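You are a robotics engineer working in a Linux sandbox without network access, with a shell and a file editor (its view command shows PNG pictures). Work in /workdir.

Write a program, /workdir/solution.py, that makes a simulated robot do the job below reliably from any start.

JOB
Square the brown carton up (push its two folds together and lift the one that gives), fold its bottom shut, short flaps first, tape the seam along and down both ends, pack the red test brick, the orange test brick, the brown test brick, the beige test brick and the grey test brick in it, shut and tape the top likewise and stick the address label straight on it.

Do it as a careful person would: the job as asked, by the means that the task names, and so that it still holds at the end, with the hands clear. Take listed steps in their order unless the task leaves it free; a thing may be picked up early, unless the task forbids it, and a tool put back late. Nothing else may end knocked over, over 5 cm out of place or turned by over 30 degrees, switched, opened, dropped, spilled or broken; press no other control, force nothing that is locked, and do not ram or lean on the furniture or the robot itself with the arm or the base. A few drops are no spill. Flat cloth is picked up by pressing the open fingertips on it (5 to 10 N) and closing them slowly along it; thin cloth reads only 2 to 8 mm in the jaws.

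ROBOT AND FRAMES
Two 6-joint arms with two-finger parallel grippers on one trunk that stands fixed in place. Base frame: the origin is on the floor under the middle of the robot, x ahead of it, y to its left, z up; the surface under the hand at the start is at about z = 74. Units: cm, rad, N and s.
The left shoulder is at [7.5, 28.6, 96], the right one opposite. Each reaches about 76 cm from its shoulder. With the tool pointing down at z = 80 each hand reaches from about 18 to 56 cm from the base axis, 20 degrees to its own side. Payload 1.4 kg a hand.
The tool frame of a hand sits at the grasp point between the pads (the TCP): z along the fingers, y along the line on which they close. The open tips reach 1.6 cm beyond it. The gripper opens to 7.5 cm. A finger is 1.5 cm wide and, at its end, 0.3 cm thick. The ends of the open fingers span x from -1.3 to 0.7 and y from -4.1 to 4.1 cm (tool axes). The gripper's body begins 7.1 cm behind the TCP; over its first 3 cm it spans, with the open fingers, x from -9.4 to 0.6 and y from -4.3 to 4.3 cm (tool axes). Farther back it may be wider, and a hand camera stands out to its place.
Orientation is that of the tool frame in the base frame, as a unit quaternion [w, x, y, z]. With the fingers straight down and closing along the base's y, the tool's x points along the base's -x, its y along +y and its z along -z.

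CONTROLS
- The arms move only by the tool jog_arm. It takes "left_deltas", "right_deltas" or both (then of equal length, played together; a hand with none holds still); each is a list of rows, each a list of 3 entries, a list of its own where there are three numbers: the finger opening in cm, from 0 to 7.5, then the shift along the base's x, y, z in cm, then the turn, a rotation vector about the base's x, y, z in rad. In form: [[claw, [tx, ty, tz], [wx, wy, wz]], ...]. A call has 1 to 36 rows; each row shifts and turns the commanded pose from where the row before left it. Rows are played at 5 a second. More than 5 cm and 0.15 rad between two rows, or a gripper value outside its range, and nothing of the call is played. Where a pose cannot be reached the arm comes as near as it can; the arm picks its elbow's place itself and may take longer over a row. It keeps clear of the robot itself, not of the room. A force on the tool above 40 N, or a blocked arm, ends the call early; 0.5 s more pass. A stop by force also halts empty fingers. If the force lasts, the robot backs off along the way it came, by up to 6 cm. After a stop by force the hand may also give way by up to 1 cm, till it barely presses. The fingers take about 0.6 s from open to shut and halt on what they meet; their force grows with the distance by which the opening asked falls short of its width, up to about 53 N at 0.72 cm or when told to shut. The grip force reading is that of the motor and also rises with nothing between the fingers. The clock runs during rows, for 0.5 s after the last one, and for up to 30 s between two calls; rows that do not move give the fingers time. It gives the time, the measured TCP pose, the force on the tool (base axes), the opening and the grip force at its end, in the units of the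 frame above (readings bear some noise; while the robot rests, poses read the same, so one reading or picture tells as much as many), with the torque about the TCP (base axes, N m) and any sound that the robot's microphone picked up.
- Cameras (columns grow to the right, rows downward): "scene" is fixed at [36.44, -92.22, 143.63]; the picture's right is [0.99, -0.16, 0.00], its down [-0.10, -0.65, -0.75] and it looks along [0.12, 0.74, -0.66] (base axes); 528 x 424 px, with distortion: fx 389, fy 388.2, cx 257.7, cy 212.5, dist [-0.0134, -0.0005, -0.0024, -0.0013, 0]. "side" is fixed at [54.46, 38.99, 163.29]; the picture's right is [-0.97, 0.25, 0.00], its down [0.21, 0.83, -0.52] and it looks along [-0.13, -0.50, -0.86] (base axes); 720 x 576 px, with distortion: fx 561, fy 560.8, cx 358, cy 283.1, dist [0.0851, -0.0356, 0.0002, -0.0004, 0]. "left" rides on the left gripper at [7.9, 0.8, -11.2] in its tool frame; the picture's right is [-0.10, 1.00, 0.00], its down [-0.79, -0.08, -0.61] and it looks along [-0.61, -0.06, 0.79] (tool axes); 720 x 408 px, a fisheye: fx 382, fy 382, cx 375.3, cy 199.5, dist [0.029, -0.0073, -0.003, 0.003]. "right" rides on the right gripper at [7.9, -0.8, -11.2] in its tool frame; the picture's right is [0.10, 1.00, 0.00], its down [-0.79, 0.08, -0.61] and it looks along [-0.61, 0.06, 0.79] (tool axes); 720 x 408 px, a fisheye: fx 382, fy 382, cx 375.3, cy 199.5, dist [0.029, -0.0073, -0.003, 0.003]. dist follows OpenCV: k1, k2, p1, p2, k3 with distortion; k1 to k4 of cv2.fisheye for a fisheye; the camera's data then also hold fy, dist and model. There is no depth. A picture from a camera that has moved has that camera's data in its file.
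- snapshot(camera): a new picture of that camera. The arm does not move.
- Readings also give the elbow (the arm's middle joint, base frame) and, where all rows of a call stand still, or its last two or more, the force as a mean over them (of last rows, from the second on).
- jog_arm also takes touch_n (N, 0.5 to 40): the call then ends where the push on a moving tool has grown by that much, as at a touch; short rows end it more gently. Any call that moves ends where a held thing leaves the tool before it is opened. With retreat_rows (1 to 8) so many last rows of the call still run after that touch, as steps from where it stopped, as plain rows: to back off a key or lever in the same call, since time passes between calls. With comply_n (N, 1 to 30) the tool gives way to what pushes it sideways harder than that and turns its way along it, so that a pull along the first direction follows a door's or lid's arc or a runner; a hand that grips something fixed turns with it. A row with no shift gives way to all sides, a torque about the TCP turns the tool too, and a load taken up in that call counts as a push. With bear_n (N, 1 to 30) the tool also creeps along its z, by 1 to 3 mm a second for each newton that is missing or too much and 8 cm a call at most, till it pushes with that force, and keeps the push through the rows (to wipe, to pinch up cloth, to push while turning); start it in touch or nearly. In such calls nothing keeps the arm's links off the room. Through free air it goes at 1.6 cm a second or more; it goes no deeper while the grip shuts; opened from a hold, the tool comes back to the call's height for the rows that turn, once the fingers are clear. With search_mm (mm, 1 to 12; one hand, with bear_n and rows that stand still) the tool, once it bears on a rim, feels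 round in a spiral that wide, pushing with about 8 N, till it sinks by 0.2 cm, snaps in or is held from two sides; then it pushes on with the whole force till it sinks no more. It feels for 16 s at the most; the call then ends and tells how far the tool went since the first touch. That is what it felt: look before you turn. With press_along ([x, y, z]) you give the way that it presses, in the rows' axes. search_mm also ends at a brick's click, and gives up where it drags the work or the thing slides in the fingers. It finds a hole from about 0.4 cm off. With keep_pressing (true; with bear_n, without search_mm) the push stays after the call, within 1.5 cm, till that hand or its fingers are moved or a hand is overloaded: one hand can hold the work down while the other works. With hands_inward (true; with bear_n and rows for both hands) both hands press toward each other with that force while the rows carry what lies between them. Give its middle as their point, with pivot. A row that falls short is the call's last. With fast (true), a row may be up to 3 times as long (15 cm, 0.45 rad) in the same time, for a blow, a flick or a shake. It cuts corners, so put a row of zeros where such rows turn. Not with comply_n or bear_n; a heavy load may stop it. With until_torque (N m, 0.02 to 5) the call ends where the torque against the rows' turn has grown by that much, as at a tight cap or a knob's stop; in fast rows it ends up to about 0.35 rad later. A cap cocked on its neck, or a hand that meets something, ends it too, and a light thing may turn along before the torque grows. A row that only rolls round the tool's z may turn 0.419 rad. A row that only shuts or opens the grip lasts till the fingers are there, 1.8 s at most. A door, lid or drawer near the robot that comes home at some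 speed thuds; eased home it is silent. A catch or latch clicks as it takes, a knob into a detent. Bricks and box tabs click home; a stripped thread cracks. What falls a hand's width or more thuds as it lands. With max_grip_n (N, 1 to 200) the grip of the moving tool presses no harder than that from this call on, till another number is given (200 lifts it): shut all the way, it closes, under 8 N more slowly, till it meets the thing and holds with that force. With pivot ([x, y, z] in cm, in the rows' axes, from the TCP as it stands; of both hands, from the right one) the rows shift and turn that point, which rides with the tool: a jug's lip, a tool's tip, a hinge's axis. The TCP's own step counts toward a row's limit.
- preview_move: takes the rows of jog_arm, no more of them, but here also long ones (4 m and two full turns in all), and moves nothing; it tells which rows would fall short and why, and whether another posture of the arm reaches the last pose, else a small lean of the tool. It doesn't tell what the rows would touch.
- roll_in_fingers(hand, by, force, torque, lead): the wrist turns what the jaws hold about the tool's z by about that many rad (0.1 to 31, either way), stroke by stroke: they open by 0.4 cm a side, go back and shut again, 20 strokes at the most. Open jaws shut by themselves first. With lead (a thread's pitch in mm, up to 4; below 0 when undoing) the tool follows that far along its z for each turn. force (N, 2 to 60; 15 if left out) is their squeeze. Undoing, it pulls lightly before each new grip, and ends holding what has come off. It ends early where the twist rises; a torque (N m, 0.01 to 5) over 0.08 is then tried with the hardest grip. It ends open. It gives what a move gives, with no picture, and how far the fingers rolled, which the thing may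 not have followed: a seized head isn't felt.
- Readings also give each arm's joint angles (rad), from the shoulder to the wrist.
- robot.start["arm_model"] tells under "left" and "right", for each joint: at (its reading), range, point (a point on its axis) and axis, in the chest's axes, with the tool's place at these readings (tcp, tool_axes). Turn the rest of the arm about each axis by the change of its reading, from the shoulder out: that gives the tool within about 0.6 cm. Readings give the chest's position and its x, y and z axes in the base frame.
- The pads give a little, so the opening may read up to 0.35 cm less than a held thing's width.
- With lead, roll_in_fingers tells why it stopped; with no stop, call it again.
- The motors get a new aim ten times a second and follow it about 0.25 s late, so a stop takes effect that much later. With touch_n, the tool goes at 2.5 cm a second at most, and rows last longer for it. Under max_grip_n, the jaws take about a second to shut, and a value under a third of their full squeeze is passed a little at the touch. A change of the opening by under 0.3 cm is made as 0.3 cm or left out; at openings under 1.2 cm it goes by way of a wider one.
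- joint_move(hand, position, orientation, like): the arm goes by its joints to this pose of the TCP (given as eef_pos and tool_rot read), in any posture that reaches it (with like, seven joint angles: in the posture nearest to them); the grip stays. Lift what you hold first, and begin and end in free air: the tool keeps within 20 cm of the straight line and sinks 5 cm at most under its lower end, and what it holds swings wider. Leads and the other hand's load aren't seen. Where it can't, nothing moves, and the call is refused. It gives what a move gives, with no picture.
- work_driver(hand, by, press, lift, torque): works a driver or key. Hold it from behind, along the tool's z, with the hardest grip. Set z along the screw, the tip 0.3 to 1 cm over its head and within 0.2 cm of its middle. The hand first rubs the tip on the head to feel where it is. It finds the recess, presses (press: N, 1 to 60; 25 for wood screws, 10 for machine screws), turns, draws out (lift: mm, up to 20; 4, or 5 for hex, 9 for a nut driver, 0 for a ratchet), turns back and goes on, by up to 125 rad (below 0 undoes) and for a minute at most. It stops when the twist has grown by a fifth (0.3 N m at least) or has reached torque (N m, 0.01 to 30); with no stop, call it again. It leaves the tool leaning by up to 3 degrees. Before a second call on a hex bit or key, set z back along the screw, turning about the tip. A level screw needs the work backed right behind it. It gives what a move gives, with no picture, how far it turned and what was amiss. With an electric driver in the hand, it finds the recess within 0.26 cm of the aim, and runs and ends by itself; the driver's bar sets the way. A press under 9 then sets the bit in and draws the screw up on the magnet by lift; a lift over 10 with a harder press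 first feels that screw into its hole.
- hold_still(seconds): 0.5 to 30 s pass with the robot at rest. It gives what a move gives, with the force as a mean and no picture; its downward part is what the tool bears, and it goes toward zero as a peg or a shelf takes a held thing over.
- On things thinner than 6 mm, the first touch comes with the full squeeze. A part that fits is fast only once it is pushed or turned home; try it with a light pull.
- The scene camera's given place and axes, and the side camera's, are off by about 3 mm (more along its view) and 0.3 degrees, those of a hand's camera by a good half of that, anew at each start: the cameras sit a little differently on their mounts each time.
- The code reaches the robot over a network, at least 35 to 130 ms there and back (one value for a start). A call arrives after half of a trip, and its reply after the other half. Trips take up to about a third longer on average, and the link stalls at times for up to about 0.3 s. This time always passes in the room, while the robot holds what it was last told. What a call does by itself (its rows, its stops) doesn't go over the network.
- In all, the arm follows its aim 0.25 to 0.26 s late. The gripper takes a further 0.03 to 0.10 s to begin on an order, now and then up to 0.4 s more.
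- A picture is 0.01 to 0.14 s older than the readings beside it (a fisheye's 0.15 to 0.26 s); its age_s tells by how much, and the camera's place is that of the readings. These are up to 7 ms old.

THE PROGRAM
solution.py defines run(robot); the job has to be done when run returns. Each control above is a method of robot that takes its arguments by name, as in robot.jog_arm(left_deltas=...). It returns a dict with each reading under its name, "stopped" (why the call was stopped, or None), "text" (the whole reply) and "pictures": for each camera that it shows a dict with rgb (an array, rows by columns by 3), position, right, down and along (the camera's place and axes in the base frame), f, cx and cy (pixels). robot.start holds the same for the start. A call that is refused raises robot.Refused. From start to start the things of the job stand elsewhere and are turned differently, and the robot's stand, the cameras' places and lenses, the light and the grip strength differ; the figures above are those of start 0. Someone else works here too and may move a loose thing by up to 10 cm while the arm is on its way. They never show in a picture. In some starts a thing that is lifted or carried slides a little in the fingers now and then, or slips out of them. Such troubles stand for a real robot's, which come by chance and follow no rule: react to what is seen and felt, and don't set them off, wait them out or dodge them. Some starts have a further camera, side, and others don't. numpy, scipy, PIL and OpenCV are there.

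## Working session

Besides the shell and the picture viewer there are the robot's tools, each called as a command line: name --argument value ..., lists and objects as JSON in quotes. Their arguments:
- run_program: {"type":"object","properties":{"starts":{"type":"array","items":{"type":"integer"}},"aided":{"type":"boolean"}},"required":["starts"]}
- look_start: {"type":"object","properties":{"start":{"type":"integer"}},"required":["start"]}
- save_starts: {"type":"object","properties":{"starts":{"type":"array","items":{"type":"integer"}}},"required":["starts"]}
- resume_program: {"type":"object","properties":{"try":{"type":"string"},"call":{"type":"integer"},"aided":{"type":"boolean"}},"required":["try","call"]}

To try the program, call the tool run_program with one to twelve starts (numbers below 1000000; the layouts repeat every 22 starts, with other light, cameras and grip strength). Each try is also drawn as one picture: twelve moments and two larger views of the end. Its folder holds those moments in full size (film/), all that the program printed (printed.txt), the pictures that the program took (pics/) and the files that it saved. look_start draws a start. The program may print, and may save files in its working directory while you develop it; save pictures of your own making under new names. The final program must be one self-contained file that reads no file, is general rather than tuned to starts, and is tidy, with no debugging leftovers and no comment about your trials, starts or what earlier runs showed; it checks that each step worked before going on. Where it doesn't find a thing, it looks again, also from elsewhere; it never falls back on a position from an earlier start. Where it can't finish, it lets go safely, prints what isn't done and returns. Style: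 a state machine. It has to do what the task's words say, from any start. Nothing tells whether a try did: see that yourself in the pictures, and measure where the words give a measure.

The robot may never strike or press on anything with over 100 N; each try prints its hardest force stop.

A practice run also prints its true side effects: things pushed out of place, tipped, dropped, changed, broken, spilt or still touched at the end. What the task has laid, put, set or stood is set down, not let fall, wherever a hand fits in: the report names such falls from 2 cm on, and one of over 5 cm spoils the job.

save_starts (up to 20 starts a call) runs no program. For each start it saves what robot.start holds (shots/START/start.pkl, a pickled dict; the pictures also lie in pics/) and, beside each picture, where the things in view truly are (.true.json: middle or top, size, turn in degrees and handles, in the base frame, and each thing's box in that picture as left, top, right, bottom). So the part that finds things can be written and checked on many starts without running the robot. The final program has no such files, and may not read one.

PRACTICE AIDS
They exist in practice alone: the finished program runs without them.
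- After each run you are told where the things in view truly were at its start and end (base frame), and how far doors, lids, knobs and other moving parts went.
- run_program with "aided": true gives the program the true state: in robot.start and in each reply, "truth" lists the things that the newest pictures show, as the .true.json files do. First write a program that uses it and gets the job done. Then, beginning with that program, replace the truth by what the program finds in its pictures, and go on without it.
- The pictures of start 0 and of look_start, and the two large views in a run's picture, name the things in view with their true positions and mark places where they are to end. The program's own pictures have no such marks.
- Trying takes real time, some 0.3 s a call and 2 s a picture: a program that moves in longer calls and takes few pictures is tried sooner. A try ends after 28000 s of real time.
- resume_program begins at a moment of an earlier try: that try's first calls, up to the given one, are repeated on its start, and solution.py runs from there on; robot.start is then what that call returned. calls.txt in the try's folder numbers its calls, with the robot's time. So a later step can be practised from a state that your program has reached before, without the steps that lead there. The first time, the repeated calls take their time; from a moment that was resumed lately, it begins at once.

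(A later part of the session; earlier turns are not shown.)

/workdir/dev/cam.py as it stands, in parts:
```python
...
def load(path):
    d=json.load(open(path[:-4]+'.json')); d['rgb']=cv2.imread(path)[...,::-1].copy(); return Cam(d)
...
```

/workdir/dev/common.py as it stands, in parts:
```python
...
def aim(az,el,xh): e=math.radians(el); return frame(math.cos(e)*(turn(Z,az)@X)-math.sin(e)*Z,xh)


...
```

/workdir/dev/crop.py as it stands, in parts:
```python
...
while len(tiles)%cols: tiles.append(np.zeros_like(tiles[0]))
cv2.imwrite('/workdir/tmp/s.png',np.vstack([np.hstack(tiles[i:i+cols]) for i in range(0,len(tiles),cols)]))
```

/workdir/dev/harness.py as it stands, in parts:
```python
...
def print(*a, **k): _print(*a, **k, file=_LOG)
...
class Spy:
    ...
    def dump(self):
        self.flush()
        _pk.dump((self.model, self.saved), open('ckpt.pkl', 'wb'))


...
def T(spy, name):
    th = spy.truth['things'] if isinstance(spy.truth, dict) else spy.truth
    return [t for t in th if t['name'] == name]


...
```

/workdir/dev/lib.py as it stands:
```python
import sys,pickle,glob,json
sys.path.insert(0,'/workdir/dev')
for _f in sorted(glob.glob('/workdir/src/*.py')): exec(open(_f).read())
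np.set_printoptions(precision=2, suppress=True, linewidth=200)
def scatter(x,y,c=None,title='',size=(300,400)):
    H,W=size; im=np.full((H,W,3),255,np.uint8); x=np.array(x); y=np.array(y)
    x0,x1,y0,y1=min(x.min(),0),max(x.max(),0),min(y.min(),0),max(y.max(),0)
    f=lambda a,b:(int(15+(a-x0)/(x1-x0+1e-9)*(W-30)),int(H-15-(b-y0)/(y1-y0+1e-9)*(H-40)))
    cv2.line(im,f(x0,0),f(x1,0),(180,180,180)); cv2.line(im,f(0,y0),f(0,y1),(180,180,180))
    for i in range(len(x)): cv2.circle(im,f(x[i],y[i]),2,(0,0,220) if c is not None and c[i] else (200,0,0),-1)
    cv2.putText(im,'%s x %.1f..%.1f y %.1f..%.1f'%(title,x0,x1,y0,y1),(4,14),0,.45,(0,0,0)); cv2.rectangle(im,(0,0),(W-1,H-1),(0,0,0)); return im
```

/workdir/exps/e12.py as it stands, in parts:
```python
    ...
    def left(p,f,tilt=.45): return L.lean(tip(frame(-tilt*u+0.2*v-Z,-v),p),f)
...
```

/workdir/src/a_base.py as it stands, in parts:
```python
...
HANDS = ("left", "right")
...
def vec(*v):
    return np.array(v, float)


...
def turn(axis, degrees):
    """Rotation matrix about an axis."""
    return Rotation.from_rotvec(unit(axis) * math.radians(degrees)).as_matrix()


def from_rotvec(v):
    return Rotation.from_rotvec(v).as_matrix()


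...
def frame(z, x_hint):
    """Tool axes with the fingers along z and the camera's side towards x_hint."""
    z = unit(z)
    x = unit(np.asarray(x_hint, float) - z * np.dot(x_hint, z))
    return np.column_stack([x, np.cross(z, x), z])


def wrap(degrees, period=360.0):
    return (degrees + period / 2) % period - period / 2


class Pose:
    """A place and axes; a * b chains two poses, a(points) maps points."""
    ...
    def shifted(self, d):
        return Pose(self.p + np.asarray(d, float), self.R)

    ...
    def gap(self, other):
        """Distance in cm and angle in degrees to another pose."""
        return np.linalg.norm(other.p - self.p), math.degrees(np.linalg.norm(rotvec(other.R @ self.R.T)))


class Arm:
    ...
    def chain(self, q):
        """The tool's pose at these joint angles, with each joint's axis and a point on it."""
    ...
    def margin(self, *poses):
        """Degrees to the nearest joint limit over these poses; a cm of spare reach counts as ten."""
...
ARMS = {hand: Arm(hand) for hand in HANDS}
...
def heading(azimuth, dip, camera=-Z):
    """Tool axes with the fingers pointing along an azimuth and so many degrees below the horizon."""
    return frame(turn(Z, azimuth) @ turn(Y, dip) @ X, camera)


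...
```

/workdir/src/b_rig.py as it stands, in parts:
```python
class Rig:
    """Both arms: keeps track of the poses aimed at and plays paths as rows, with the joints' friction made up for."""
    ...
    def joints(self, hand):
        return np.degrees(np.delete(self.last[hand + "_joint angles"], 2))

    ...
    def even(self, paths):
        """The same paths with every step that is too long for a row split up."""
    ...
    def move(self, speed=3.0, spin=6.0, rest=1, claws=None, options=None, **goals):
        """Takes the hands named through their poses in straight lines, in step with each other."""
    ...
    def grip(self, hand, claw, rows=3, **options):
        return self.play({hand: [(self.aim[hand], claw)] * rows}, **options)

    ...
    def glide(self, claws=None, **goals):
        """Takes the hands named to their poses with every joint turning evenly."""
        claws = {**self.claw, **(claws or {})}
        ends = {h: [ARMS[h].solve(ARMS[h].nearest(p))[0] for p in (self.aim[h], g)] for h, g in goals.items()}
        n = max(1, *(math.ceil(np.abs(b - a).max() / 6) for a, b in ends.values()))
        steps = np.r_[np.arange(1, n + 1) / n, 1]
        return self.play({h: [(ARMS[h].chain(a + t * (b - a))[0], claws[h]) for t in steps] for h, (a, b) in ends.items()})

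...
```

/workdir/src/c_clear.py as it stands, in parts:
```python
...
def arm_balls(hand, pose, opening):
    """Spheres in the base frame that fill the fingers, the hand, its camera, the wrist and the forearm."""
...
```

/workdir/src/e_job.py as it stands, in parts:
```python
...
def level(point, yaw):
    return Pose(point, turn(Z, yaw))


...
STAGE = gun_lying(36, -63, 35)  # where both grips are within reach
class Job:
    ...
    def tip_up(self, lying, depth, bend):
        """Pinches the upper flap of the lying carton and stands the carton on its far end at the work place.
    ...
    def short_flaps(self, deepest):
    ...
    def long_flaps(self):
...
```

```bash
cd /workdir
cat > dev/dry.py <<'E'
exec(open('/workdir/dev/lib.py').read())
def bdist(a,b): return (np.linalg.norm(a[:,None,:3]-b[None,:,:3],axis=2)-a[:,None,3]-b[None,:,3]).min()
class Dry(Rig):
    """Plays paths on paper: least joint margin and hand-hand gap per note."""
    def __init__(self,left=None,right=None):
        self.aim={'left':left or Pose((40,22,102),heading(-60,30)),'right':right or Pose((33,-48,103),heading(0,45))}; self.claw={h:0 for h in HANDS}; self.reset(); self.last={'text':'','stopped':None}; self.rows=0
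    def reset(self): self.m={h:99 for h in HANDS}; self.gap=99
    def pose(self,h): return self.aim[h]
    def width(self,h): return self.claw[h]
    def wait(self,s): self.rows+=5*s
    def settle(self,**k): pass
    def play(self,paths,**o):
        n=max(len(p) for p in paths.values()); paths=self.even({h:list(p)+[p[-1]]*(n-len(p)) for h,p in paths.items()}); n=max(len(p) for p in paths.values()); self.rows+=n+3
        for i in range(n):
            for h,p in paths.items(): self.aim[h],self.claw[h]=p[i]; self.m[h]=min(self.m[h],ARMS[h].margin(p[i][0]))
            if i%2==0 or i==n-1: self.gap=min(self.gap,bdist(*[arm_balls(h,self.aim[h],self.claw[h]) for h in HANDS]))
        return True
    def note(self,tag,cams=()):
        self.out.append('%s %d/%d/%.0f'%(tag[:10],self.m['left'],self.m['right'],self.gap)); self.reset()
    out=[]
def dry(**k):
    r=Dry(**k); r.out=[]; j=Job(None,r); j.note=r.note; return j,r
E
cat > tmp/a.py <<'E'
exec(open('/workdir/dev/dry.py').read())
for Wx,Wy,psi in ((42,-27,108),(45,-28,110),(45,-28,118),(45,-25,118),(45,-25,125),(43,-28,118)):
  for top in (92.7,84.5):
    j,r=dry(); j.box=level((Wx,Wy,top),psi-90); j.place=level((Wx,Wy,74),psi-90)
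    if top>90: j.tip_up(level((47,-26,82.85),0),13.65,16)
    else: j.tip_up(level((Wx+7,Wy+3,82.85),psi-90),5.4,5)
    j.short_flaps(148 if top>90 else 133); j.long_flaps()
    print((Wx,Wy,psi,top),'; '.join(o for o in r.out if not o.startswith('follow')))
E
time python3 tmp/a.py
```

```text
(42, -27, 108, 92.7) pinched 99/-10/38; stood 99/0/37; both 39/14/-1; right over 99/47/-1; left over 58/17/-3; pinched 54/20/-3; near 1 52/36/12; far 72 29/99/9; opened 32/99/8; pressed 52/99/5
(42, -27, 108, 84.5) pinched 99/-13/42; stood 99/0/36; both 39/22/-1; right over 99/47/-1; left over 55/17/-3; pinched 54/32/-2; near 1 52/33/13; far 72 15/99/9; opened 18/99/8; pressed 54/99/5
(45, -28, 110, 92.7) pinched 99/-10/38; stood 99/0/38; both 39/8/-2; right over 99/47/-1; left over 42/24/-3; pinched 55/21/-3; near 1 54/38/12; far 72 32/99/9; opened 36/99/8; pressed 30/99/5
(45, -28, 110, 84.5) pinched 99/-7/43; stood 99/6/37; both 39/18/-1; right over 99/51/-1; left over 57/24/-3; pinched 55/37/-2; near 1 54/40/12; far 72 19/99/9; opened 23/99/8; pressed 49/99/5
(45, -28, 118, 92.7) pinched 99/-10/38; stood 99/-1/37; both 40/-9/-2; right over 99/48/-1; left over 42/34/-3; pinched 66/13/-3; near 1 63/30/12; far 72 34/99/9; opened 37/99/8; pressed 34/99/5
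(45, -28, 118, 84.5) pinched 99/0/45; stood 99/3/36; both 40/10/-2; right over 99/58/-1; left over 57/34/-3; pinched 60/32/-3; near 1 63/46/13; far 72 21/99/9; opened 24/99/8; pressed 49/99/5
(45, -25, 118, 92.7) pinched 99/-10/38; stood 99/0/34; both 40/1/-1; right over 99/47/-1; left over 58/29/-3; pinched 64/18/-3; near 1 61/35/13; far 72 30/99/9; opened 33/99/8; pressed 54/99/5
(45, -25, 118, 84.5) pinched 99/-3/43; stood 99/8/33; both 40/15/-1; right over 99/54/-1; left over 54/29/-3; pinched 54/37/-3; near 1 61/44/13; far 72 16/99/9; opened 20/99/8; pressed 55/99/5
(45, -25, 125, 92.7) pinched 99/-10/38; stood 99/-5/34; both 40/-15/-2; right over 99/49/-1; left over 56/35/-3; pinched 61/11/-3; near 1 70/28/13; far 72 32/99/9; opened 36/99/8; pressed 54/99/5
(45, -25, 125, 84.5) pinched 99/3/45; stood 99/0/32; both 40/8/-1; right over 99/59/-1; left over 55/37/-3; pinched 52/30/-3; near 1 63/45/13; far 72 19/99/9; opened 22/99/8; pressed 55/99/5
(43, -28, 118, 92.7) pinched 99/-10/38; stood 99/-1/37; both 40/0/-2; right over 99/49/-1; left over 51/32/-3; pinched 68/11/-3; near 1 65/28/13; far 72 33/99/9; opened 36/99/8; pressed 45/99/5
(43, -28, 118, 84.5) pinched 99/-4/46; stood 99/3/36; both 40/11/-1; right over 99/52/-1; left over 58/32/-3; pinched 57/29/-3; near 1 65/45/13; far 72 20/99/9; opened 23/99/8; pressed 52/99/5
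real	0m6.137s
user	0m6.073s
sys	0m0.112s
```

```bash
cd /workdir; dev/x <<'E'
def experiment(spy, rig):
    spy.verbose=False; rng=np.random.default_rng(5); L=ARMS['left']; data=[]
    def shot(tag,cam='left'):
        r=spy.snapshot(camera=cam); p=r['pictures'][cam]
        data.append(dict(tag=tag,cam=cam,truth=spy.truth,pic={k:v for k,v in p.items() if k!='rgb'},q={h:rig.joints(h) for h in HANDS},pose={h:(rig.pose(h).p,rig.pose(h).R) for h in HANDS},drag=dict(rig.drag),aim=(rig.aim['left'].p,rig.aim['left'].R)))
    def poses(n,look):
        out=[]
        while len(out)<n:
            p=vec(rng.uniform(30,58),rng.uniform(-22,35),rng.uniform(90,104)); az=math.degrees(math.atan2(p[1]-30,p[0]-6))
            R=heading(az+rng.uniform(-55,55),rng.uniform(15,88)); R=R@turn(Z,rng.uniform(-90,90)); P=Pose(p,R)
            if L.margin(P)>12 and (lambda b:(b[:,2]-b[:,3]).min())(arm_balls('left',P,4))>86 and (not look or np.linalg.norm((lambda c,d:c+d*(76-c[2])/min(d[2],-.01))(P((7.9,0,-11.2)),P.R@vec(-.61,0,.79))[:2]-vec(48,12))<16): out.append(P)
        return out
    bricks=[t for t in T(spy,'test brick')]
    rig.glide(right=Pose((25,-55,105),heading(-40,60)))
    for P in poses(8,True):
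        rig.glide(left=P); rig.wait(.5); shot('free')
    t=min(bricks,key=lambda t:np.hypot(t['centre'][0]-6,t['centre'][1]-30)); c=np.array(t['centre']); d=turn(Z,t['yaw'])@X
    d=d if d@(c-L.base)<0 else -d
    G=Pose(c+.6*Z,frame(-Z,d)); rig.glide(left=G.shifted(12*Z)); rig.move(left=G.shifted(7*Z)); rig.settle(left=G.shifted(7*Z)); shot('hover'); rig.move(left=G,speed=1.5,rest=2); shot('down'); rig.grip('left',0); print('width',rig.width('left')); shot('gripped')
    rig.move(left=G.shifted(18*Z),speed=2); shot('held')
    for P in poses(10,True)+poses(14,False):
        rig.glide(left=P); rig.wait(.5); shot('held')
    _pk.dump(data,open('cal.pkl','wb'))
E
```

```text
built e49
```

run_program --starts '[4,9,2]' --aided true

```text
start 4: the program ran to its end; ended at 191 s after 109 calls; force stops 0; side effects: briquette was dropped, not set down; test brick was let fall 6 cm into its place; picture: runs/051_start4/film.png
truly, at the start (base frame, cm): brown carton middle [47.0, -11.5, 74.2], turned -90.0 degrees; test brick middle [41.1, 32.6, 75.6], turned -29.0 degrees; brown carton inside top [42.5, -11.5, 82.8], turned -90.0 degrees; test brick middle [56.7, 25.4, 75.6], turned 179.0 degrees; test brick middle [41.7, 8.1, 75.6], turned 173.0 degrees; test brick middle [36.0, 24.0, 75.6], turned 2.0 degrees; test brick middle [38.1, 16.0, 75.6], turned 20.0 degrees; address label middle [58.5, 13.0, 81.5], turned -90.0 degrees; brown carton left bottom flap middle [38.0, -8.0, 74.9], turned to 0.0 degrees (shut 90.0, open 0.0); brown carton front bottom flap middle [37.6, -11.5, 74.2], turned to 0.0 degrees (shut 90.0, open 0.0); brown carton left wall middle [47.0, -8.0, 74.9], turned to 2.0 degrees (shut 90.0, open 0.0); brown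 carton back bottom flap middle [37.6, -28.5, 75.2], turned to 0.0 degrees (shut 90.0, open 0.0); brown carton right bottom flap middle [38.0, -32.0, 74.5], turned to -0.0 degrees (shut 90.0, open 0.0); brown carton left top flap middle [56.0, -8.0, 74.9], turned to 0.0 degrees (shut 90.0, open 0.0); brown carton back wall middle [47.0, -28.5, 75.2], turned to 178.0 degrees (shut 90.0, open 0.0); label feeder middle [61.1, 13.0, 77.7], turned -90.0 degrees
truly, at the end (base frame, cm): test brick middle [41.1, 32.6, 75.6], turned -29.0 degrees; brown carton inside top [42.5, -11.5, 82.8], turned -90.0 degrees; test brick middle [56.7, 25.4, 75.6], turned 179.0 degrees; test brick middle [41.7, 8.1, 75.6], turned 173.0 degrees; test brick middle [36.4, 22.3, 75.6], turned -21.0 degrees; test brick middle [38.1, 15.8, 75.6], turned 18.0 degrees; address label middle [58.5, 13.0, 81.5], turned -90.0 degrees; red tape gun middle [48.4, -53.6, 76.9], turned 10.0 degrees; label feeder middle [61.1, 13.0, 77.7], turned -90.0 degrees; brown carton right bottom flap middle [38.0, -32.0, 74.5], turned to -0.0 degrees (shut 90.0, open 0.0); brown carton back bottom flap middle [37.6, -28.5, 75.2], turned to 0.0 degrees (shut 90.0, open 0.0); brown carton right wall middle [47.0, -32.0, 74.5], turned to 2.0 degrees (shut 90.0, open 0.0); brown carton back wall middle [47.0, -28.5, 75.2], turned to 178.0 degrees (shut 90.0, open 0.0)
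truly, parts that move: brown carton left bottom flap turns from 90 (shut) to 0 (open) degrees: 0 at the start, 0 to 0 on the way, 0 at the end; brown carton front bottom flap turns from 90 (shut) to 0 (open) degrees: 0 at the start, 0 to 0 on the way, 0 at the end; brown carton left wall turns from 90 (shut) to 0 (open) degrees: 2 at the start, 2 to 2 on the way, 2 at the end; brown carton back bottom flap turns from 90 (shut) to 0 (open) degrees: 0 at the start, 0 to 0 on the way, 0 at the end; brown carton right bottom flap turns from 90 (shut) to 0 (open) degrees: -0 at the start, -0 to -0 on the way, -0 at the end; brown carton left top flap turns from 90 (shut) to 0 (open) degrees: 0 at the start, 0 to 0 on the way, 0 at the end; brown carton back wall turns from 90 (shut) to 0 (open) degrees: 178 at the start, 178 to 178 on the way, 178 at the end; brown carton right wall turns from 90 (shut) to 0 (open) degrees: 2 at the start, 2 to 2 on the way, 2 at the end

start 9: the program ran to its end; ended at 193 s after 109 calls; force stops 0; side effects: none; picture: runs/051_start9/film.png
truly, at the start (base frame, cm): brown carton middle [50.5, -13.4, 74.2], turned -92.0 degrees; test brick middle [32.8, 2.6, 75.6], turned 50.0 degrees; brown carton inside top [46.0, -13.3, 82.8], turned -92.0 degrees; test brick middle [36.0, 17.0, 75.6], turned -2.0 degrees; test brick middle [49.3, 6.5, 75.6], turned -71.0 degrees; test brick middle [35.0, 32.3, 75.6], turned -88.0 degrees; test brick middle [51.2, 27.0, 75.6], turned 99.0 degrees; address label middle [58.5, 13.0, 81.5], turned -90.0 degrees; brown carton left bottom flap middle [41.6, -9.6, 74.9], turned to 0.0 degrees (shut 90.0, open 0.0); brown carton front bottom flap middle [41.1, -13.1,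 74.2], turned to 0.0 degrees (shut 90.0, open 0.0); brown carton left wall middle [50.6, -9.9, 74.9], turned to 2.0 degrees (shut 90.0, open 0.0); label feeder middle [61.1, 13.0, 77.7], turned -90.0 degrees; brown carton back bottom flap middle [40.5, -30.1, 75.2], turned to 0.0 degrees (shut 90.0, open 0.0); brown carton right bottom flap middle [40.8, -33.6, 74.5], turned to -0.0 degrees (shut 90.0, open 0.0); brown carton left top flap middle [59.6, -10.3, 74.9], turned to 0.0 degrees (shut 90.0, open 0.0); brown carton back wall middle [49.9, -30.4, 75.2], turned to 178.0 degrees (shut 90.0, open 0.0)
truly, at the end (base frame, cm): brown carton middle [50.5, -13.4, 74.2], turned -92.0 degrees; test brick middle [32.8, 2.6, 75.6], turned 50.0 degrees; brown carton inside top [46.0, -13.3, 82.8], turned -92.0 degrees; test brick middle [36.0, 17.0, 75.6], turned -2.0 degrees; test brick middle [49.3, 6.5, 75.6], turned -71.0 degrees; test brick middle [30.5, 25.1, 75.6], turned -85.0 degrees; test brick middle [51.2, 27.0, 75.6], turned 99.0 degrees; address label middle [58.5, 13.0, 81.5], turned -90.0 degrees; label feeder middle [61.1, 13.0, 77.7], turned -90.0 degrees; red tape gun middle [48.4, -53.6, 76.9], turned 10.0 degrees; brown carton right bottom flap middle [40.8, -33.6, 74.5], turned to -0.0 degrees (shut 90.0, open 0.0); brown carton back bottom flap middle [40.5, -30.1, 75.2], turned to 0.0 degrees (shut 90.0, open 0.0)
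truly, parts that move: brown carton left bottom flap turns from 90 (shut) to 0 (open) degrees: 0 at the start, 0 to 0 on the way, 0 at the end; brown carton front bottom flap turns from 90 (shut) to 0 (open) degrees: 0 at the start, 0 to 0 on the way, 0 at the end; brown carton left wall turns from 90 (shut) to 0 (open) degrees: 2 at the start, 2 to 2 on the way, 2 at the end; brown carton back bottom flap turns from 90 (shut) to 0 (open) degrees: 0 at the start, 0 to 0 on the way, 0 at the end; brown carton right bottom flap turns from 90 (shut) to 0 (open) degrees: -0 at the start, -0 to -0 on the way, -0 at the end; brown carton left top flap turns from 90 (shut) to 0 (open) degrees: 0 at the start, 0 to 0 on the way, 0 at the end; brown carton back wall turns from 90 (shut) to 0 (open) degrees: 178 at the start, 178 to 178 on the way, 178 at the end; brown carton front top flap turns from 90 (shut) to 0 (open) degrees: 0 at the start, 0 to 0 on the way, 0 at the end

start 2: the program ran to its end; ended at 187 s after 109 calls; force stops 0; side effects: briquette is still touched; picture: runs/051_start2/film.png
truly, at the start (base frame, cm): brown carton middle [39.5, -18.5, 74.2], turned -87.0 degrees; test brick middle [43.3, 2.9, 75.6], turned 3.0 degrees; brown carton inside top [35.0, -18.7, 82.8], turned -87.0 degrees; test brick middle [38.9, 29.4, 75.6], turned -157.0 degrees; test brick middle [34.8, 11.8, 75.6], turned 168.0 degrees; test brick middle [41.8, 20.4, 75.6], turned -12.0 degrees; test brick middle [48.8, 12.8, 75.6], turned -180.0 degrees; address label middle [60.8, 5.7, 81.5], turned -71.0 degrees; brown carton left bottom flap middle [30.3, -15.5, 74.9], turned to 0.0 degrees (shut 90.0, open 0.0); brown carton left wall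 middle [39.3, -15.0, 74.9], turned to 2.0 degrees (shut 90.0, open 0.0); brown carton front bottom flap middle [30.1, -19.0, 74.2], turned to 0.0 degrees (shut 90.0, open 0.0); brown carton left top flap middle [48.3, -14.4, 74.9], turned to 0.0 degrees (shut 90.0, open 0.0); brown carton front top flap middle [48.9, -17.9, 74.2], turned to 0.0 degrees (shut 90.0, open 0.0); brown carton back bottom flap middle [31.1, -36.0, 75.2], turned to 0.0 degrees (shut 90.0, open 0.0); brown carton back wall middle [40.5, -35.4, 75.2], turned to 178.0 degrees (shut 90.0, open 0.0); brown carton right bottom flap middle [31.7, -39.4, 74.5], turned to -0.0 degrees (shut 90.0, open 0.0)
truly, at the end (base frame, cm): brown carton middle [39.5, -18.5, 74.2], turned -87.0 degrees; test brick middle [43.3, 2.9, 75.6], turned 3.0 degrees; brown carton inside top [35.0, -18.7, 82.8], turned -87.0 degrees; test brick middle [38.3, 32.6, 93.9], turned -93.0 degrees; test brick middle [34.8, 11.8, 75.6], turned 168.0 degrees; test brick middle [41.8, 20.4, 75.6], turned -12.0 degrees; test brick middle [48.8, 12.8, 75.6], turned -180.0 degrees; address label middle [60.8, 5.7, 81.5], turned -71.0 degrees; brown carton right bottom flap middle [31.7, -39.4, 74.5], turned to -0.0 degrees (shut 90.0, open 0.0); brown carton back bottom flap middle [31.1, -36.0, 75.2], turned to 0.0 degrees (shut 90.0, open 0.0); brown carton right wall middle [40.7, -39.0, 74.5], turned to 2.0 degrees (shut 90.0, open 0.0); brown carton back wall middle [40.5, -35.4, 75.2], turned to 178.0 degrees (shut 90.0, open 0.0); label feeder middle [63.2, 6.5, 77.7], turned -71.0 degrees; red tape gun middle [53.3, -56.1, 76.9], turned 7.0 degrees; brown carton right top flap middle [49.6, -38.4, 74.5], turned to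 -0.0 degrees (shut 90.0, open 0.0); brown carton back top flap middle [49.8, -34.9, 75.2], turned to 0.0 degrees (shut 90.0, open 0.0)
truly, parts that move: brown carton left bottom flap turns from 90 (shut) to 0 (open) degrees: 0 at the start, 0 to 0 on the way, 0 at the end; brown carton left wall turns from 90 (shut) to 0 (open) degrees: 2 at the start, 2 to 2 on the way, 2 at the end; brown carton front bottom flap turns from 90 (shut) to 0 (open) degrees: 0 at the start, 0 to 0 on the way, 0 at the end; brown carton left top flap turns from 90 (shut) to 0 (open) degrees: 0 at the start, 0 to 0 on the way, 0 at the end; brown carton front top flap turns from 90 (shut) to 0 (open) degrees: 0 at the start, 0 to 0 on the way, 0 at the end; brown carton back bottom flap turns from 90 (shut) to 0 (open) degrees: 0 at the start, 0 to 0 on the way, 0 at the end; brown carton back wall turns from 90 (shut) to 0 (open) degrees: 178 at the start, 178 to 178 on the way, 178 at the end; brown carton right bottom flap turns from 90 (shut) to 0 (open) degrees: -0 at the start, -0 to -0 on the way, -0 at the end
```

```bash
cd /workdir; ls runs | tail -3; cat runs/05[123]*/log.txt | cut -c1-200; cat dev/cam.py; python3 -c "
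import pickle,glob
d=pickle.load(open(glob.glob('runs/051*/cal.pkl')[0],'rb'))
print(d[12]['pic']); print(d[12]['truth'] if not isinstance(d[12]['truth'],dict) else d[12]['truth']['things'][:3])
" | cut -c1-1500
```

```text
051_start2
051_start4
051_start9
width 4.23
width 4.19
#35 t56 jog l p[36.  24.  88.8] F[-0.  0.  0.] w0.00 stopped in row 7 (left hand): the held thing left the tool; the commanded pose is now the measured one
width 0.0
import numpy as np, cv2, json, pickle
class Cam:
    def __init__(s,d):
        s.p=np.array(d['position'],float); s.R=np.array([d['right'],d['down'],d['along']],float)
        s.K=np.array([[d['f'],0,d['cx']],[0,d.get('fy',d['f']),d['cy']],[0,0,1.]]); s.D=np.array(d.get('dist',[0,0,0,0,0]),float)
        s.fish=d.get('model')=='fisheye'; s.rgb=d.get('rgb')
    def proj(s,P):
        P=np.asarray(P,float); sh=P.shape[:-1]; c=(P.reshape(-1,3)-s.p)@s.R.T
        if s.fish:
            r=np.hypot(c[:,0],c[:,1])+1e-12; t=np.arctan2(r,c[:,2]); k=s.D
            td=t*(1+k[0]*t**2+k[1]*t**4+k[2]*t**6+k[3]*t**8); x=c[:,0]/r*td; y=c[:,1]/r*td
        else:
            z=np.maximum(c[:,2],1e-3); a=c[:,0]/z; b=c[:,1]/z; r2=a*a+b*b; k=s.D
            g=1+k[0]*r2+k[1]*r2**2+k[4]*r2**3
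            x=a*g+2*k[2]*a*b+k[3]*(r2+2*a*a); y=b*g+k[2]*(r2+2*b*b)+2*k[3]*a*b
        return np.stack([s.K[0,0]*x+s.K[0,2],s.K[1,1]*y+s.K[1,2]],-1).reshape(*sh,2)
    def ray(s,uv):
        uv=np.asarray(uv,float); sh=uv.shape[:-1]; u=uv.reshape(-1,1,2)
        if s.fish:
            x=(u[:,0,0]-s.K[0,2])/s.K[0,0]; y=(u[:,0,1]-s.K[1,2])/s.K[1,1]; td=np.hypot(x,y)+1e-12; t=td.copy(); k=s.D
            for _ in range(8): t=td/(1+k[0]*t**2+k[1]*t**4+k[2]*t**6+k[3]*t**8)
            d=np.stack([x/td*np.sin(t),y/td*np.sin(t),np.cos(t)],-1)
        else:
            n=cv2.undistortPoints(u,s.K,s.D).reshape(-1,2); d=np.c_[n,np.ones(len(n))]; d/=np.linalg.norm(d,axis=1)[:,None]
        return (d@s.R).reshape(*sh,3)
    def onz(s,uv,z):
        d=s.ray(uv); return s.p+d*((z-s.p[2])/d[...,2])[...,None]
    def ortho(s,z,x0,x1,y0,y1,res=0.1,img=None):
        # rows: x descending ; cols: y descending  (view from above, robot at the bottom)
        xs=np.arange(x1,x0,-res); ys=np.arange(y1,y0,-res)
        X,Y=np.meshgrid(xs,ys,indexing='ij'); uv=s.proj(np.stack([X,Y,np.full_like(X,z)],-1)).astype(np.float32)
        return cv2.remap(s.rgb if img is None else img,uv[...,0],uv[...,1],cv2.INTER_LINEAR)
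def load(path):
    d=json.load(open(path[:-4]+'.json')); d['rgb']=cv2.imread(path)[...,::-1].copy(); return Cam(d)
def tri(cams,uvs):
    A=np.zeros((3,3)); b=np.zeros(3)
    for c,u in zip(cams,uvs):
        d=c.ray(np.array(u,float)); M=np.eye(3)-np.outer(d,d); A+=M; b+=M@c.p
    return np.linalg.solve(A,b)
{'position': array([ 35.4 ,  38.79, 101.77]), 'right': array([0.8673, 0.439 , 0.2347]), 'down': array([ 0.2058, -0.7455,  0.6339]), 'along': array([ 0.4533, -0.5015, -0.737 ]), 'f': 382.0, 'cx': 375.3, 'cy': 199.5, 'fy': 382.0, 'dist': array([ 0.029 , -0.0073, -0.003 ,  0.003 ]), 'model': 'fisheye', 'age_s': 0.256}
[{'name': 'brown carton', 'centre': [50.5, -13.4, 74.2], 'size': [24.0, 10.1, 0.4], 'yaw': -92.0, 'tilt': 0, 'foot_top_z': [74.0, 74.3]}, {'name': 'test brick', 'centre': [32.8, 2.6, 75.6], 'size': [9.0, 4.2, 3.2], 'yaw': 50.0, 'tilt': 0, 'foot_top_z': [74.0, 77.2]}, {'name': 'brown carton inside', 'top': [46.0, -13.3, 82.8], 'size': [22.8, 15.8], 'yaw': -92.0}, {'name': 'test brick', 'centre': [36.0, 17.0, 75.6], 'size': [9.0, 4.2, 3.2], 'yaw': -2.0, 'tilt': 0, 'foot_top_z': [74.0, 77.2]}, {'name': 'test brick', 'centre': [49.3, 6.5, 75.6], 'size': [9.0, 4.2, 3.2], 'yaw': -71.0, 'tilt': 0, 'foot_top_z': [74.0, 77.2]}, {'name': 'test brick', 'centre': [30.5, 25.1, 75.6], 'size': [9.0, 4.2, 3.2], 'yaw': -85.0, 'tilt': 0, 'foot_top_z': [74.0, 77.2]}, {'name': 'test brick', 'centre': [51.2, 27.0, 75.6], 'size': [9.0, 4.2, 3.2], 'yaw': 99.0, 'tilt': 0, 'foot_top_z': [74.0, 77.2]}, {'name': 'address label', 'centre': [58.5, 13.0, 81.5], 'size': [7.6, 11.4, 0.0], 'yaw': -90.0, 'tilt': 0, 'foot_top_z': [81.4, 81.6]}, {'name': 'label feeder', 'centre': [61.1, 13.0, 77.7], 'size': [12.0, 11.8, 7.5], 'yaw': -90.0, 'tilt': 0, 'foot_top_z': [74.0, 81.5]}, {'name': 'red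 tape gun', 'centre': [48.4, -53.6, 76.9], 'size': [30.7, 12.5, 5.8], 'yaw': 10.0, 'tilt': 0, 'foot_top_z': [74.0, 79.8], 'handles': [[39.5, -56.9, 76.9]]}, {'name': 'brown carton right bottom flap', 'centre': [40.8, -33.6, 74.5], 'handles': [[37.4, -30.8, 74.4]], 'moves': 'turns', 'axis': [0.03, 1.0, -0.03], 'pivot': [45.1
```

```bash
cd /workdir; ls runs/051_start2/pics | head -8; python3 -c "
import pickle,glob,json
d=pickle.load(open('runs/051_start2/cal.pkl','rb'))
print(set(k for e in d for t in e['truth'] for k in t))
for e in d[8:]:
    b=[t for t in e['truth'] if t['name']=='test brick' and (t['centre'][2]>76 or abs(t['centre'][1]-29.4)<1)]
    print(e['tag'],e['q']['left'].round(),e['pose']['left'][0],[(t['centre'],t['yaw'],t['tilt']) for t in b])
" | cut -c1-200 | head -20
```

```text
000_left.json
000_left.png
000_right.json
000_right.png
000_scene.json
000_scene.png
000_side.json
000_side.png
{'moves', 'axis', 'top', 'size', 'tilt', 'centre', 'yaw', 'pivot', 'now', 'handles', 'shut_open', 'name', 'foot_top_z'}
hover [ -2.  29. 104.  48.  90.  21.] [38.7  29.45 83.15] [([38.9, 29.4, 75.6], -157.0, 0)]
down [ -2.  37. 108.  35.  90.  21.] [39.24 29.42 76.59] [([38.9, 29.4, 75.6], -157.0, 0)]
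gripped [ -2.  37. 108.  35.  90.  22.] [39.25 29.47 76.58] [([39.0, 29.3, 75.7], -158.0, 2)]
held [-2. 21. 88. 70. 90. 21.] [38.84 29.56 94.15] [([38.6, 29.3, 92.8], -159.0, 3)]
held [  3.  14. 104.  49.  93. -55.] [41.75 32.28 91.77] [([41.7, 32.3, 89.8], 120.0, 8)]
held [ 21.  13. 103.  54.  89. -39.] [38.1  20.44 92.02] [([38.3, 21.3, 90.2], 119.0, 7)]
held [  6.  -9. 130.  36.  88. -88.] [37.33 30.71 91.9 ] [([37.6, 30.5, 89.2], 83.0, 15)]
held [ 11.  -4. 118.  59. 100. -23.] [30.48 29.96 94.23] [([30.7, 30.4, 92.9], 145.0, 10)]
held [ 29.  10. 104.  51.  95.  33.] [35.1  12.54 92.96] [([35.7, 14.0, 90.9], -178.0, 14)]
held [ 10.   8. 102.  55.  87. -65.] [41.27 26.8  95.4 ] [([41.3, 26.8, 93.2], 103.0, 10)]
held [  4.  -8. 111.  61.  79.   6.] [31.72 24.38 98.62] [([31.7, 24.1, 96.5], -179.0, 17)]
held [ 23.  25.  79.  66.  91. -38.] [43.03 17.65 95.58] [([43.4, 18.6, 93.9], 117.0, 5)]
held [ 46.  48.  53.  70. 100.  90.] [40.25 -7.39 90.81] [([41.3, -4.9, 88.1], -137.0, 17)]
held [  6. -10. 123.  50.  80. -29.] [31.31 26.55 93.65] [([31.3, 26.4, 91.5], 143.0, 17)]
held [ 15.   7. 115.  41. 105.   1.] [38.   25.79 90.46] [([38.3, 26.7, 88.7], 163.0, 22)]
held [ 46.  -1.  98.  64. 114.  97.] [ 32.47   6.83 103.04] [([33.9, 8.9, 100.1], -123.0, 33)]
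held [ 21.  23. 121. -20. 141. 102.] [55.93 21.47 93.01] [([57.9, 22.2, 89.7], -57.0, 70)]
held [ 16.  26.  91.  14.  32. -34.] [49.96  4.   99.18] [([51.3, 2.8, 96.0], 119.0, 70)]
held [27. 21. 83. 70. 90. 56.] [37.    9.82 96.6 ] [([37.4, 11.1, 94.5], -153.0, 6)]
```

```bash
cd /workdir; cat > tmp/a.py <<'E'
exec(open('/workdir/dev/lib.py').read())
d=pickle.load(open('runs/051_start2/cal.pkl','rb')); L=ARMS['left']
D=[]
for e in d[11:]:
    P=Pose(*e['pose']['left']); b=[t for t in e['truth'] if t['name']=='test brick' and t['centre'][2]>78]
    if b: D.append((e['q']['left'],P,b[0],e['drag']['left']))
print(len(D), 'FK vs read',np.max([L.chain(q)[0].gap(P) for q,P,_,_ in D],0))
def levers(q):
    T,ax,pt=L.chain(q); com=T((-3,0,-8))
    a=np.cross(ax,com-pt)@-Z; b=np.cross(ax,(pt[2]+pt[3])/2-pt)@-Z; b[3:]=0
    return a,b
def model(x,q,dr,use):
    a,b=levers(q); dq=x[6:12]*use[0]+x[12:18]*a/20*use[1]+x[18:24]*dr*use[2]+x[24:30]*np.tanh(a/2)*use[3]
    return Pose(x[30:33]*use[4],from_rotvec(np.radians(x[33:36])*use[4]))*L.chain(q+dq)[0]*Pose(x[:3],from_rotvec(x[3:6]))
def res(x,use):
    out=[]
    for q,P,t,dr in D:
        M=model(x,q,dr,use); yaw=math.degrees(math.atan2(M.R[1,0],M.R[0,0])); tilt=math.degrees(math.acos(-M.R[2,2]))
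        out+=[*(M.p-t['centre']),.15*wrap(yaw-t['yaw'],180)*(tilt<50),.15*(tilt-t['tilt'])]
    return np.r_[out,.01*x[6:]]
for use in ((0,0,0,0,0),(1,0,0,0,0),(0,1,0,0,0),(1,1,0,0,0),(1,1,1,0,0),(1,1,0,1,0),(1,1,1,1,0),(1,1,1,1,1)):
    r=least_squares(res,np.zeros(36),args=(use,)); x=r.x; f=r.fun[:5*len(D)].reshape(-1,5)
    print(use,'rms',np.sqrt((f**2).mean(0)),'\n   grip',x[:3],np.degrees(x[3:6]),*[ (n,x[6+6*i:12+6*i].round(1).tolist()) for i,n in enumerate(('off','flex','drag','lash','base')) if use[i]])
E
python3 tmp/a.py
```

```text
25 FK vs read [0.09 0.21]
(0, 0, 0, 0, 0) rms [0.74 1.06 1.27 0.25 0.46] 
   grip [0.48 0.56 2.47] [2.18 1.49 1.75]
(1, 0, 0, 0, 0) rms [0.44 0.78 0.63 0.06 0.16] 
   grip [-0.22  0.13  1.6 ] [ 1.23 -3.93  2.4 ] ('off', [-0.7, 4.7, -4.4, 6.0, 0.7, 0.0])
(0, 1, 0, 0, 0) rms [0.89 0.74 0.59 0.14 0.32] 
   grip [0.04 0.49 2.35] [ 2.17 -0.76  1.61] ('flex', [-0.0, 0.4, -0.4, 9.4, 6.4, -34.5])
(1, 1, 0, 0, 0) rms [0.45 0.74 0.27 0.05 0.16] 
   grip [-0.12  0.09  1.91] [ 1.25 -4.51  2.4 ] ('off', [-0.8, 8.5, -13.0, 7.4, 0.7, 0.0]) ('flex', [0.0, -1.9, 4.9, 0.7, 2.1, -5.3])
(1, 1, 1, 0, 0) rms [0.36 0.65 0.26 0.14 0.21] 
   grip [0.04 0.04 1.96] [ 1.95 -4.48  2.79] ('off', [-1.0, 6.6, -12.5, 6.7, 0.2, -0.0]) ('flex', [0.0, -1.1, 4.8, 1.3, 4.6, 3.3]) ('drag', [-0.7, -0.3, 0.1, 0.0, -0.6, 0.2])
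(1, 1, 0, 1, 0) rms [0.45 0.74 0.27 0.06 0.16] 
   grip [-0.12  0.08  1.94] [ 1.32 -4.39  2.41] ('off', [-0.8, 4.2, -6.5, 7.8, 0.7, -0.0]) ('flex', [-0.0, -1.9, 4.9, 1.5, 1.0, 0.2]) ('lash', [-0.0, 4.2, -6.5, -0.7, 0.2, -1.0])
(1, 1, 1, 1, 0) rms [0.36 0.66 0.24 0.14 0.19] 
   grip [0.02 0.03 1.89] [ 1.52 -4.4   2.71] ('off', [-0.9, 3.5, -6.4, 7.5, 0.4, -0.0]) ('flex', [-0.0, -1.2, 4.9, 1.5, 1.7, -1.0]) ('drag', [-0.7, -0.3, 0.1, -0.0, -0.5, 0.2]) ('lash', [-0.0, 3.5, -6.4, -0.8, 0.4, 0.5])
(1, 1, 1, 1, 1) rms [0.09 0.06 0.08 0.04 0.05] 
   grip [-0.05  0.08  1.05] [ 1.04 -4.83  1.49] ('off', [-0.7, -0.4, -0.1, 7.7, 1.6, 0.0]) ('flex', [0.0, 0.5, -0.1, 0.8, -2.5, -0.3]) ('drag', [-0.2, -0.2, -0.1, -0.1, -0.0, -0.1]) ('lash', [-0.0, -0.4, -0.1, 0.3, 0.5, 0.1]) ('base', [3.1, 0.0, -1.4, 0.4, -0.4, -0.9])
```

```bash
cd /workdir; python3 - <<'E'
s=open('tmp/a.py').read()
s=s[:s.index('for use in')]
s+='''
def fit(name,idx):
    def f(y):
        x=np.zeros(36); x[idx]=y; return res(x,(1,1,1,1,1))
    r=least_squares(f,np.zeros(len(idx))); x=np.zeros(36); x[idx]=r.x; ff=r.fun[:5*len(D)].reshape(-1,5)
    print(name,'rms',np.sqrt((ff**2).mean(0)),'grip',x[:3],np.degrees(x[3:6]),*[(n,x[6+6*i:12+6*i].round(1).tolist()) for i,n in enumerate(('off','flex','drag','lash','base')) if np.any(x[6+6*i:12+6*i])]); return x
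G=list(range(6)); O=list(range(6,11)); F=list(range(13,18)); DR=list(range(18,24)); LA=list(range(25,30)); BT=[30,31,32]; BR=[33,34]
fit('pitch+bt',G+[9]+BT); fit('off+bt',G+O+BT); fit('off+bt+br',G+O+BT+BR); fit('off+bt+flex',G+O+BT+F); fit('off+bt+drag',G+O+BT+DR);  fit('off+bt+lash',G+O+BT+LA); fit('off+bt+flex+drag',G+O+BT+F+DR); fit('flex+lash+bt',G+BT+F+LA)
'''
open('tmp/a.py','w').write(s)
E
python3 tmp/a.py
```

```text
25 FK vs read [0.09 0.21]
pitch+bt rms [0.17 0.13 0.26 0.05 0.2 ] grip [-0.09  0.13  1.04] [ 1.   -5.39  1.55] ('off', [0.0, 0.0, 0.0, 8.1, 0.0, 0.0]) ('base', [3.2, -0.4, -0.9, 0.0, 0.0, 0.0])
off+bt rms [0.13 0.13 0.16 0.05 0.07] grip [-0.1   0.09  1.03] [ 0.99 -5.34  1.37] ('off', [0.3, 0.5, -0.4, 8.3, 1.9, 0.0]) ('base', [3.0, -0.7, -0.9, 0.0, 0.0, 0.0])
off+bt+br rms [0.11 0.12 0.12 0.04 0.06] grip [-0.12  0.08  1.02] [ 0.99 -4.95  1.33] ('off', [0.2, 0.5, -0.2, 8.2, 1.5, 0.0]) ('base', [4.2, 0.2, -1.4, 0.5, -0.7, 0.0])
off+bt+flex rms [0.11 0.12 0.14 0.05 0.05] grip [-0.09  0.07  1.06] [ 1.07 -4.76  1.38] ('off', [0.4, -1.9, 0.5, 8.0, 2.0, 0.0]) ('flex', [0.0, 0.8, -0.4, 1.1, -1.1, -2.9]) ('base', [3.1, -0.8, -1.2, 0.0, 0.0, 0.0])
off+bt+drag rms [0.11 0.09 0.13 0.05 0.07] grip [-0.09  0.1   0.89] [ 0.96 -5.21  1.52] ('off', [0.2, 0.5, -0.6, 8.3, 2.0, 0.0]) ('drag', [-0.2, -0.1, -0.2, -0.1, 0.1, -0.0]) ('base', [2.9, -0.8, -1.1, 0.0, 0.0, 0.0])
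off+bt+lash rms [0.11 0.12 0.16 0.05 0.07] grip [-0.11  0.1   1.  ] [ 0.93 -5.27  1.42] ('off', [0.3, 0.3, -0.3, 8.0, 1.9, 0.0]) ('lash', [0.0, 0.3, -0.3, 0.4, -0.3, -0.3]) ('base', [3.0, -0.8, -0.9, 0.0, 0.0, 0.0])
off+bt+flex+drag rms [0.1  0.08 0.1  0.04 0.06] grip [-0.06  0.09  1.06] [ 1.07 -4.84  1.56] ('off', [0.2, -1.8, -0.4, 7.9, 2.0, 0.0]) ('flex', [0.0, 0.8, 0.1, 1.0, 0.1, 1.4]) ('drag', [-0.2, -0.2, -0.2, -0.1, -0.0, -0.0]) ('base', [3.0, -0.8, -1.2, 0.0, 0.0, 0.0])
flex+lash+bt rms [0.4  0.25 0.29 0.08 0.3 ] grip [0.24 0.25 2.8 ] [ 1.81 -4.72  1.66] ('flex', [0.0, 1.7, -1.7, 6.3, 26.7, 0.8]) ('lash', [0.0, -4.9, 7.7, 2.0, -1.8, 0.4]) ('base', [3.1, -0.5, 2.0, 0.0, 0.0, 0.0])
```

```bash
cd /workdir
python3 - <<'E'
import cv2,numpy as np,glob
T=[]
for s in range(0,24):
    im=cv2.imread(glob.glob(f'/workdir/shots/{s}/pics/*scene.png')[0]); t=cv2.resize(im,(264,212),interpolation=cv2.INTER_AREA); cv2.putText(t,'%d %dx%d'%(s,im.shape[1],im.shape[0]),(3,14),0,.45,(0,255,255)); T.append(t)
cv2.imwrite('/workdir/tmp/s.png',np.vstack([np.hstack(T[i:i+6]) for i in range(0,24,6)]))
E
```

```text
(no output)
```

View /workdir/tmp/s.png

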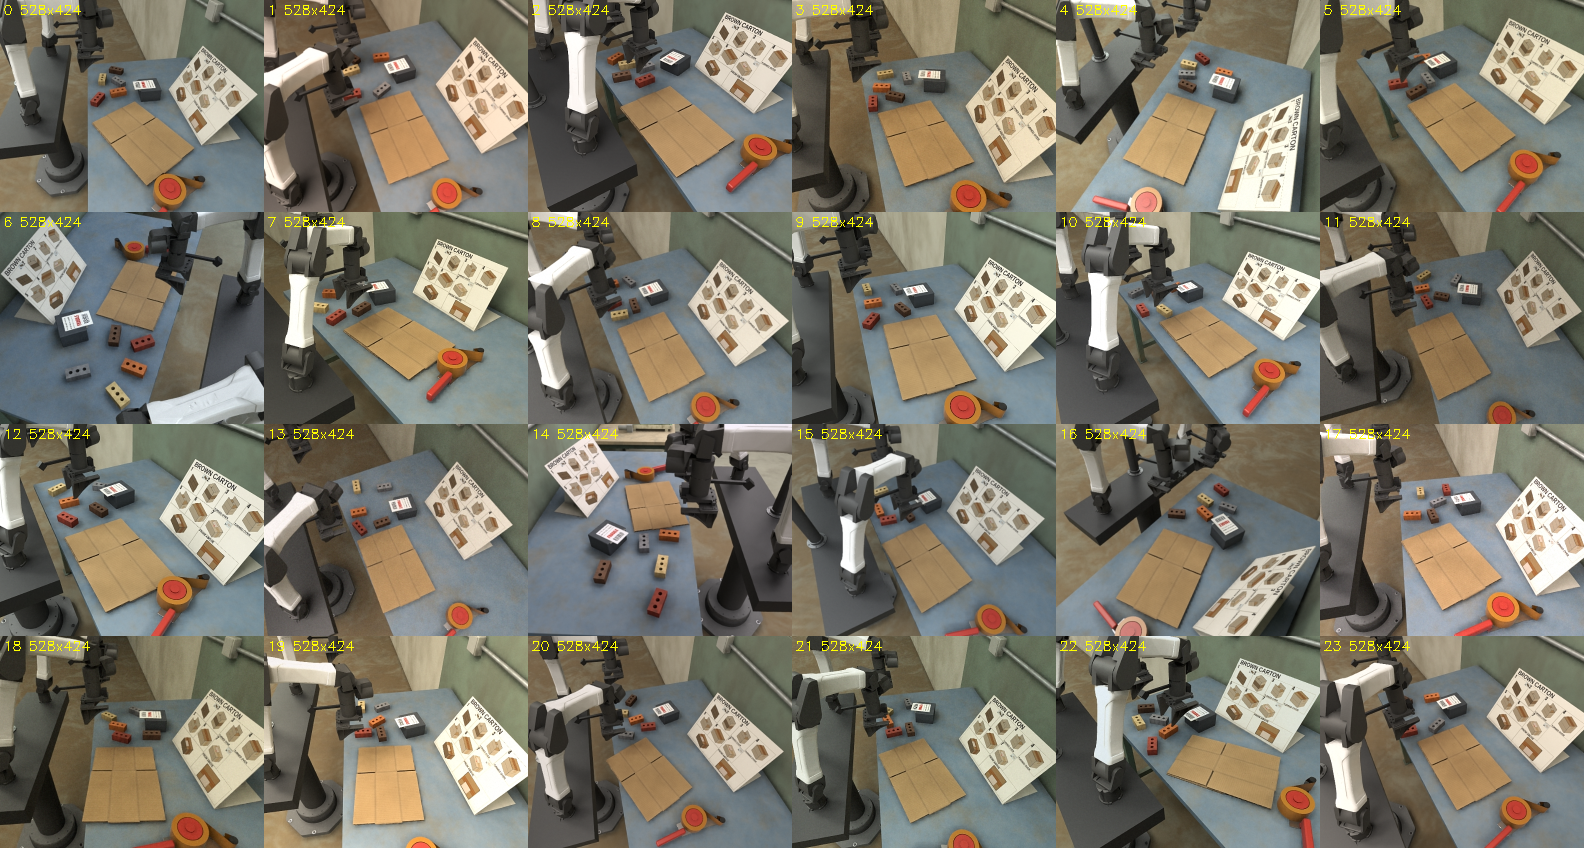

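```bash
cd /workdir; python3 - <<'E'
import cv2,numpy as np,glob
a=sorted(glob.glob('runs/051_start9/pics/*left.png')); b=sorted(glob.glob('runs/051_start2/pics/*left.png'))
print(len(a),a[:3])
fs=[a[1],b[4],glob.glob('shots/11/pics/*right.png')[0],glob.glob('shots/19/pics/*right.png')[0]]
T=[cv2.imread(f) for f in fs]
cv2.imwrite('/workdir/tmp/s.png',np.vstack([np.hstack(T[i:i+2]) for i in range(0,4,2)]))
import json
print(sum(len(glob.glob(f'shots/{s}/pics/*side.png')) for s in range(26)))
for t in json.load(open(glob.glob('shots/4/pics/*side.true.json')[0]))['things']:
    if 'carton' in t['name']: print({k:v for k,v in t.items() if k not in('box','moves','shut_open')})
E
```

```text
37 ['runs/051_start9/pics/000_left.png', 'runs/051_start9/pics/005_left.png', 'runs/051_start9/pics/009_left.png']
26
{'name': 'brown carton', 'centre': [47.0, -11.5, 74.2], 'size': [24.0, 10.1, 0.4], 'yaw': -90.0, 'tilt': 0, 'foot_top_z': [74.0, 74.3]}
{'name': 'brown carton inside', 'top': [42.5, -11.5, 82.8], 'size': [22.8, 15.8], 'yaw': -90.0}
{'name': 'brown carton left bottom flap', 'centre': [38.0, -8.0, 74.9], 'handles': [[34.5, -10.7, 75.0]], 'axis': [0.0, -1.0, 0.03], 'pivot': [42.3, -8.0, 74.9], 'now': 0.0}
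{'name': 'brown carton front bottom flap', 'centre': [37.6, -11.5, 74.2], 'handles': [[34.1, -7.6, 74.2]], 'axis': [0.0, 1.0, 0.0], 'pivot': [41.9, -11.5, 74.2], 'now': 0.0}
{'name': 'brown carton left wall', 'centre': [47.0, -8.0, 74.9], 'axis': [-1.0, 0.0, 0.0], 'pivot': [47.0, -16.5, 75.0], 'now': 2.0}
{'name': 'brown carton back bottom flap', 'centre': [37.6, -28.5, 75.2], 'handles': [[34.1, -32.4, 75.2]], 'axis': [0.0, -1.0, 0.0], 'pivot': [41.9, -28.5, 75.2], 'now': 0.0}
{'name': 'brown carton right bottom flap', 'centre': [38.0, -32.0, 74.5], 'handles': [[34.5, -29.3, 74.4]], 'axis': [0.0, 1.0, -0.03], 'pivot': [42.3, -32.0, 74.5], 'now': -0.0}
{'name': 'brown carton left top flap', 'centre': [56.0, -8.0, 74.9], 'handles': [[59.5, -8.0, 74.9]], 'axis': [0.0, 1.0, -0.03], 'pivot': [51.7, -8.0, 74.9], 'now': 0.0}
{'name': 'brown carton back wall', 'centre': [47.0, -28.5, 75.2], 'axis': [-1.0, 0.0, 0.0], 'pivot': [47.0, -40.5, 75.0], 'now': 178.0}
```

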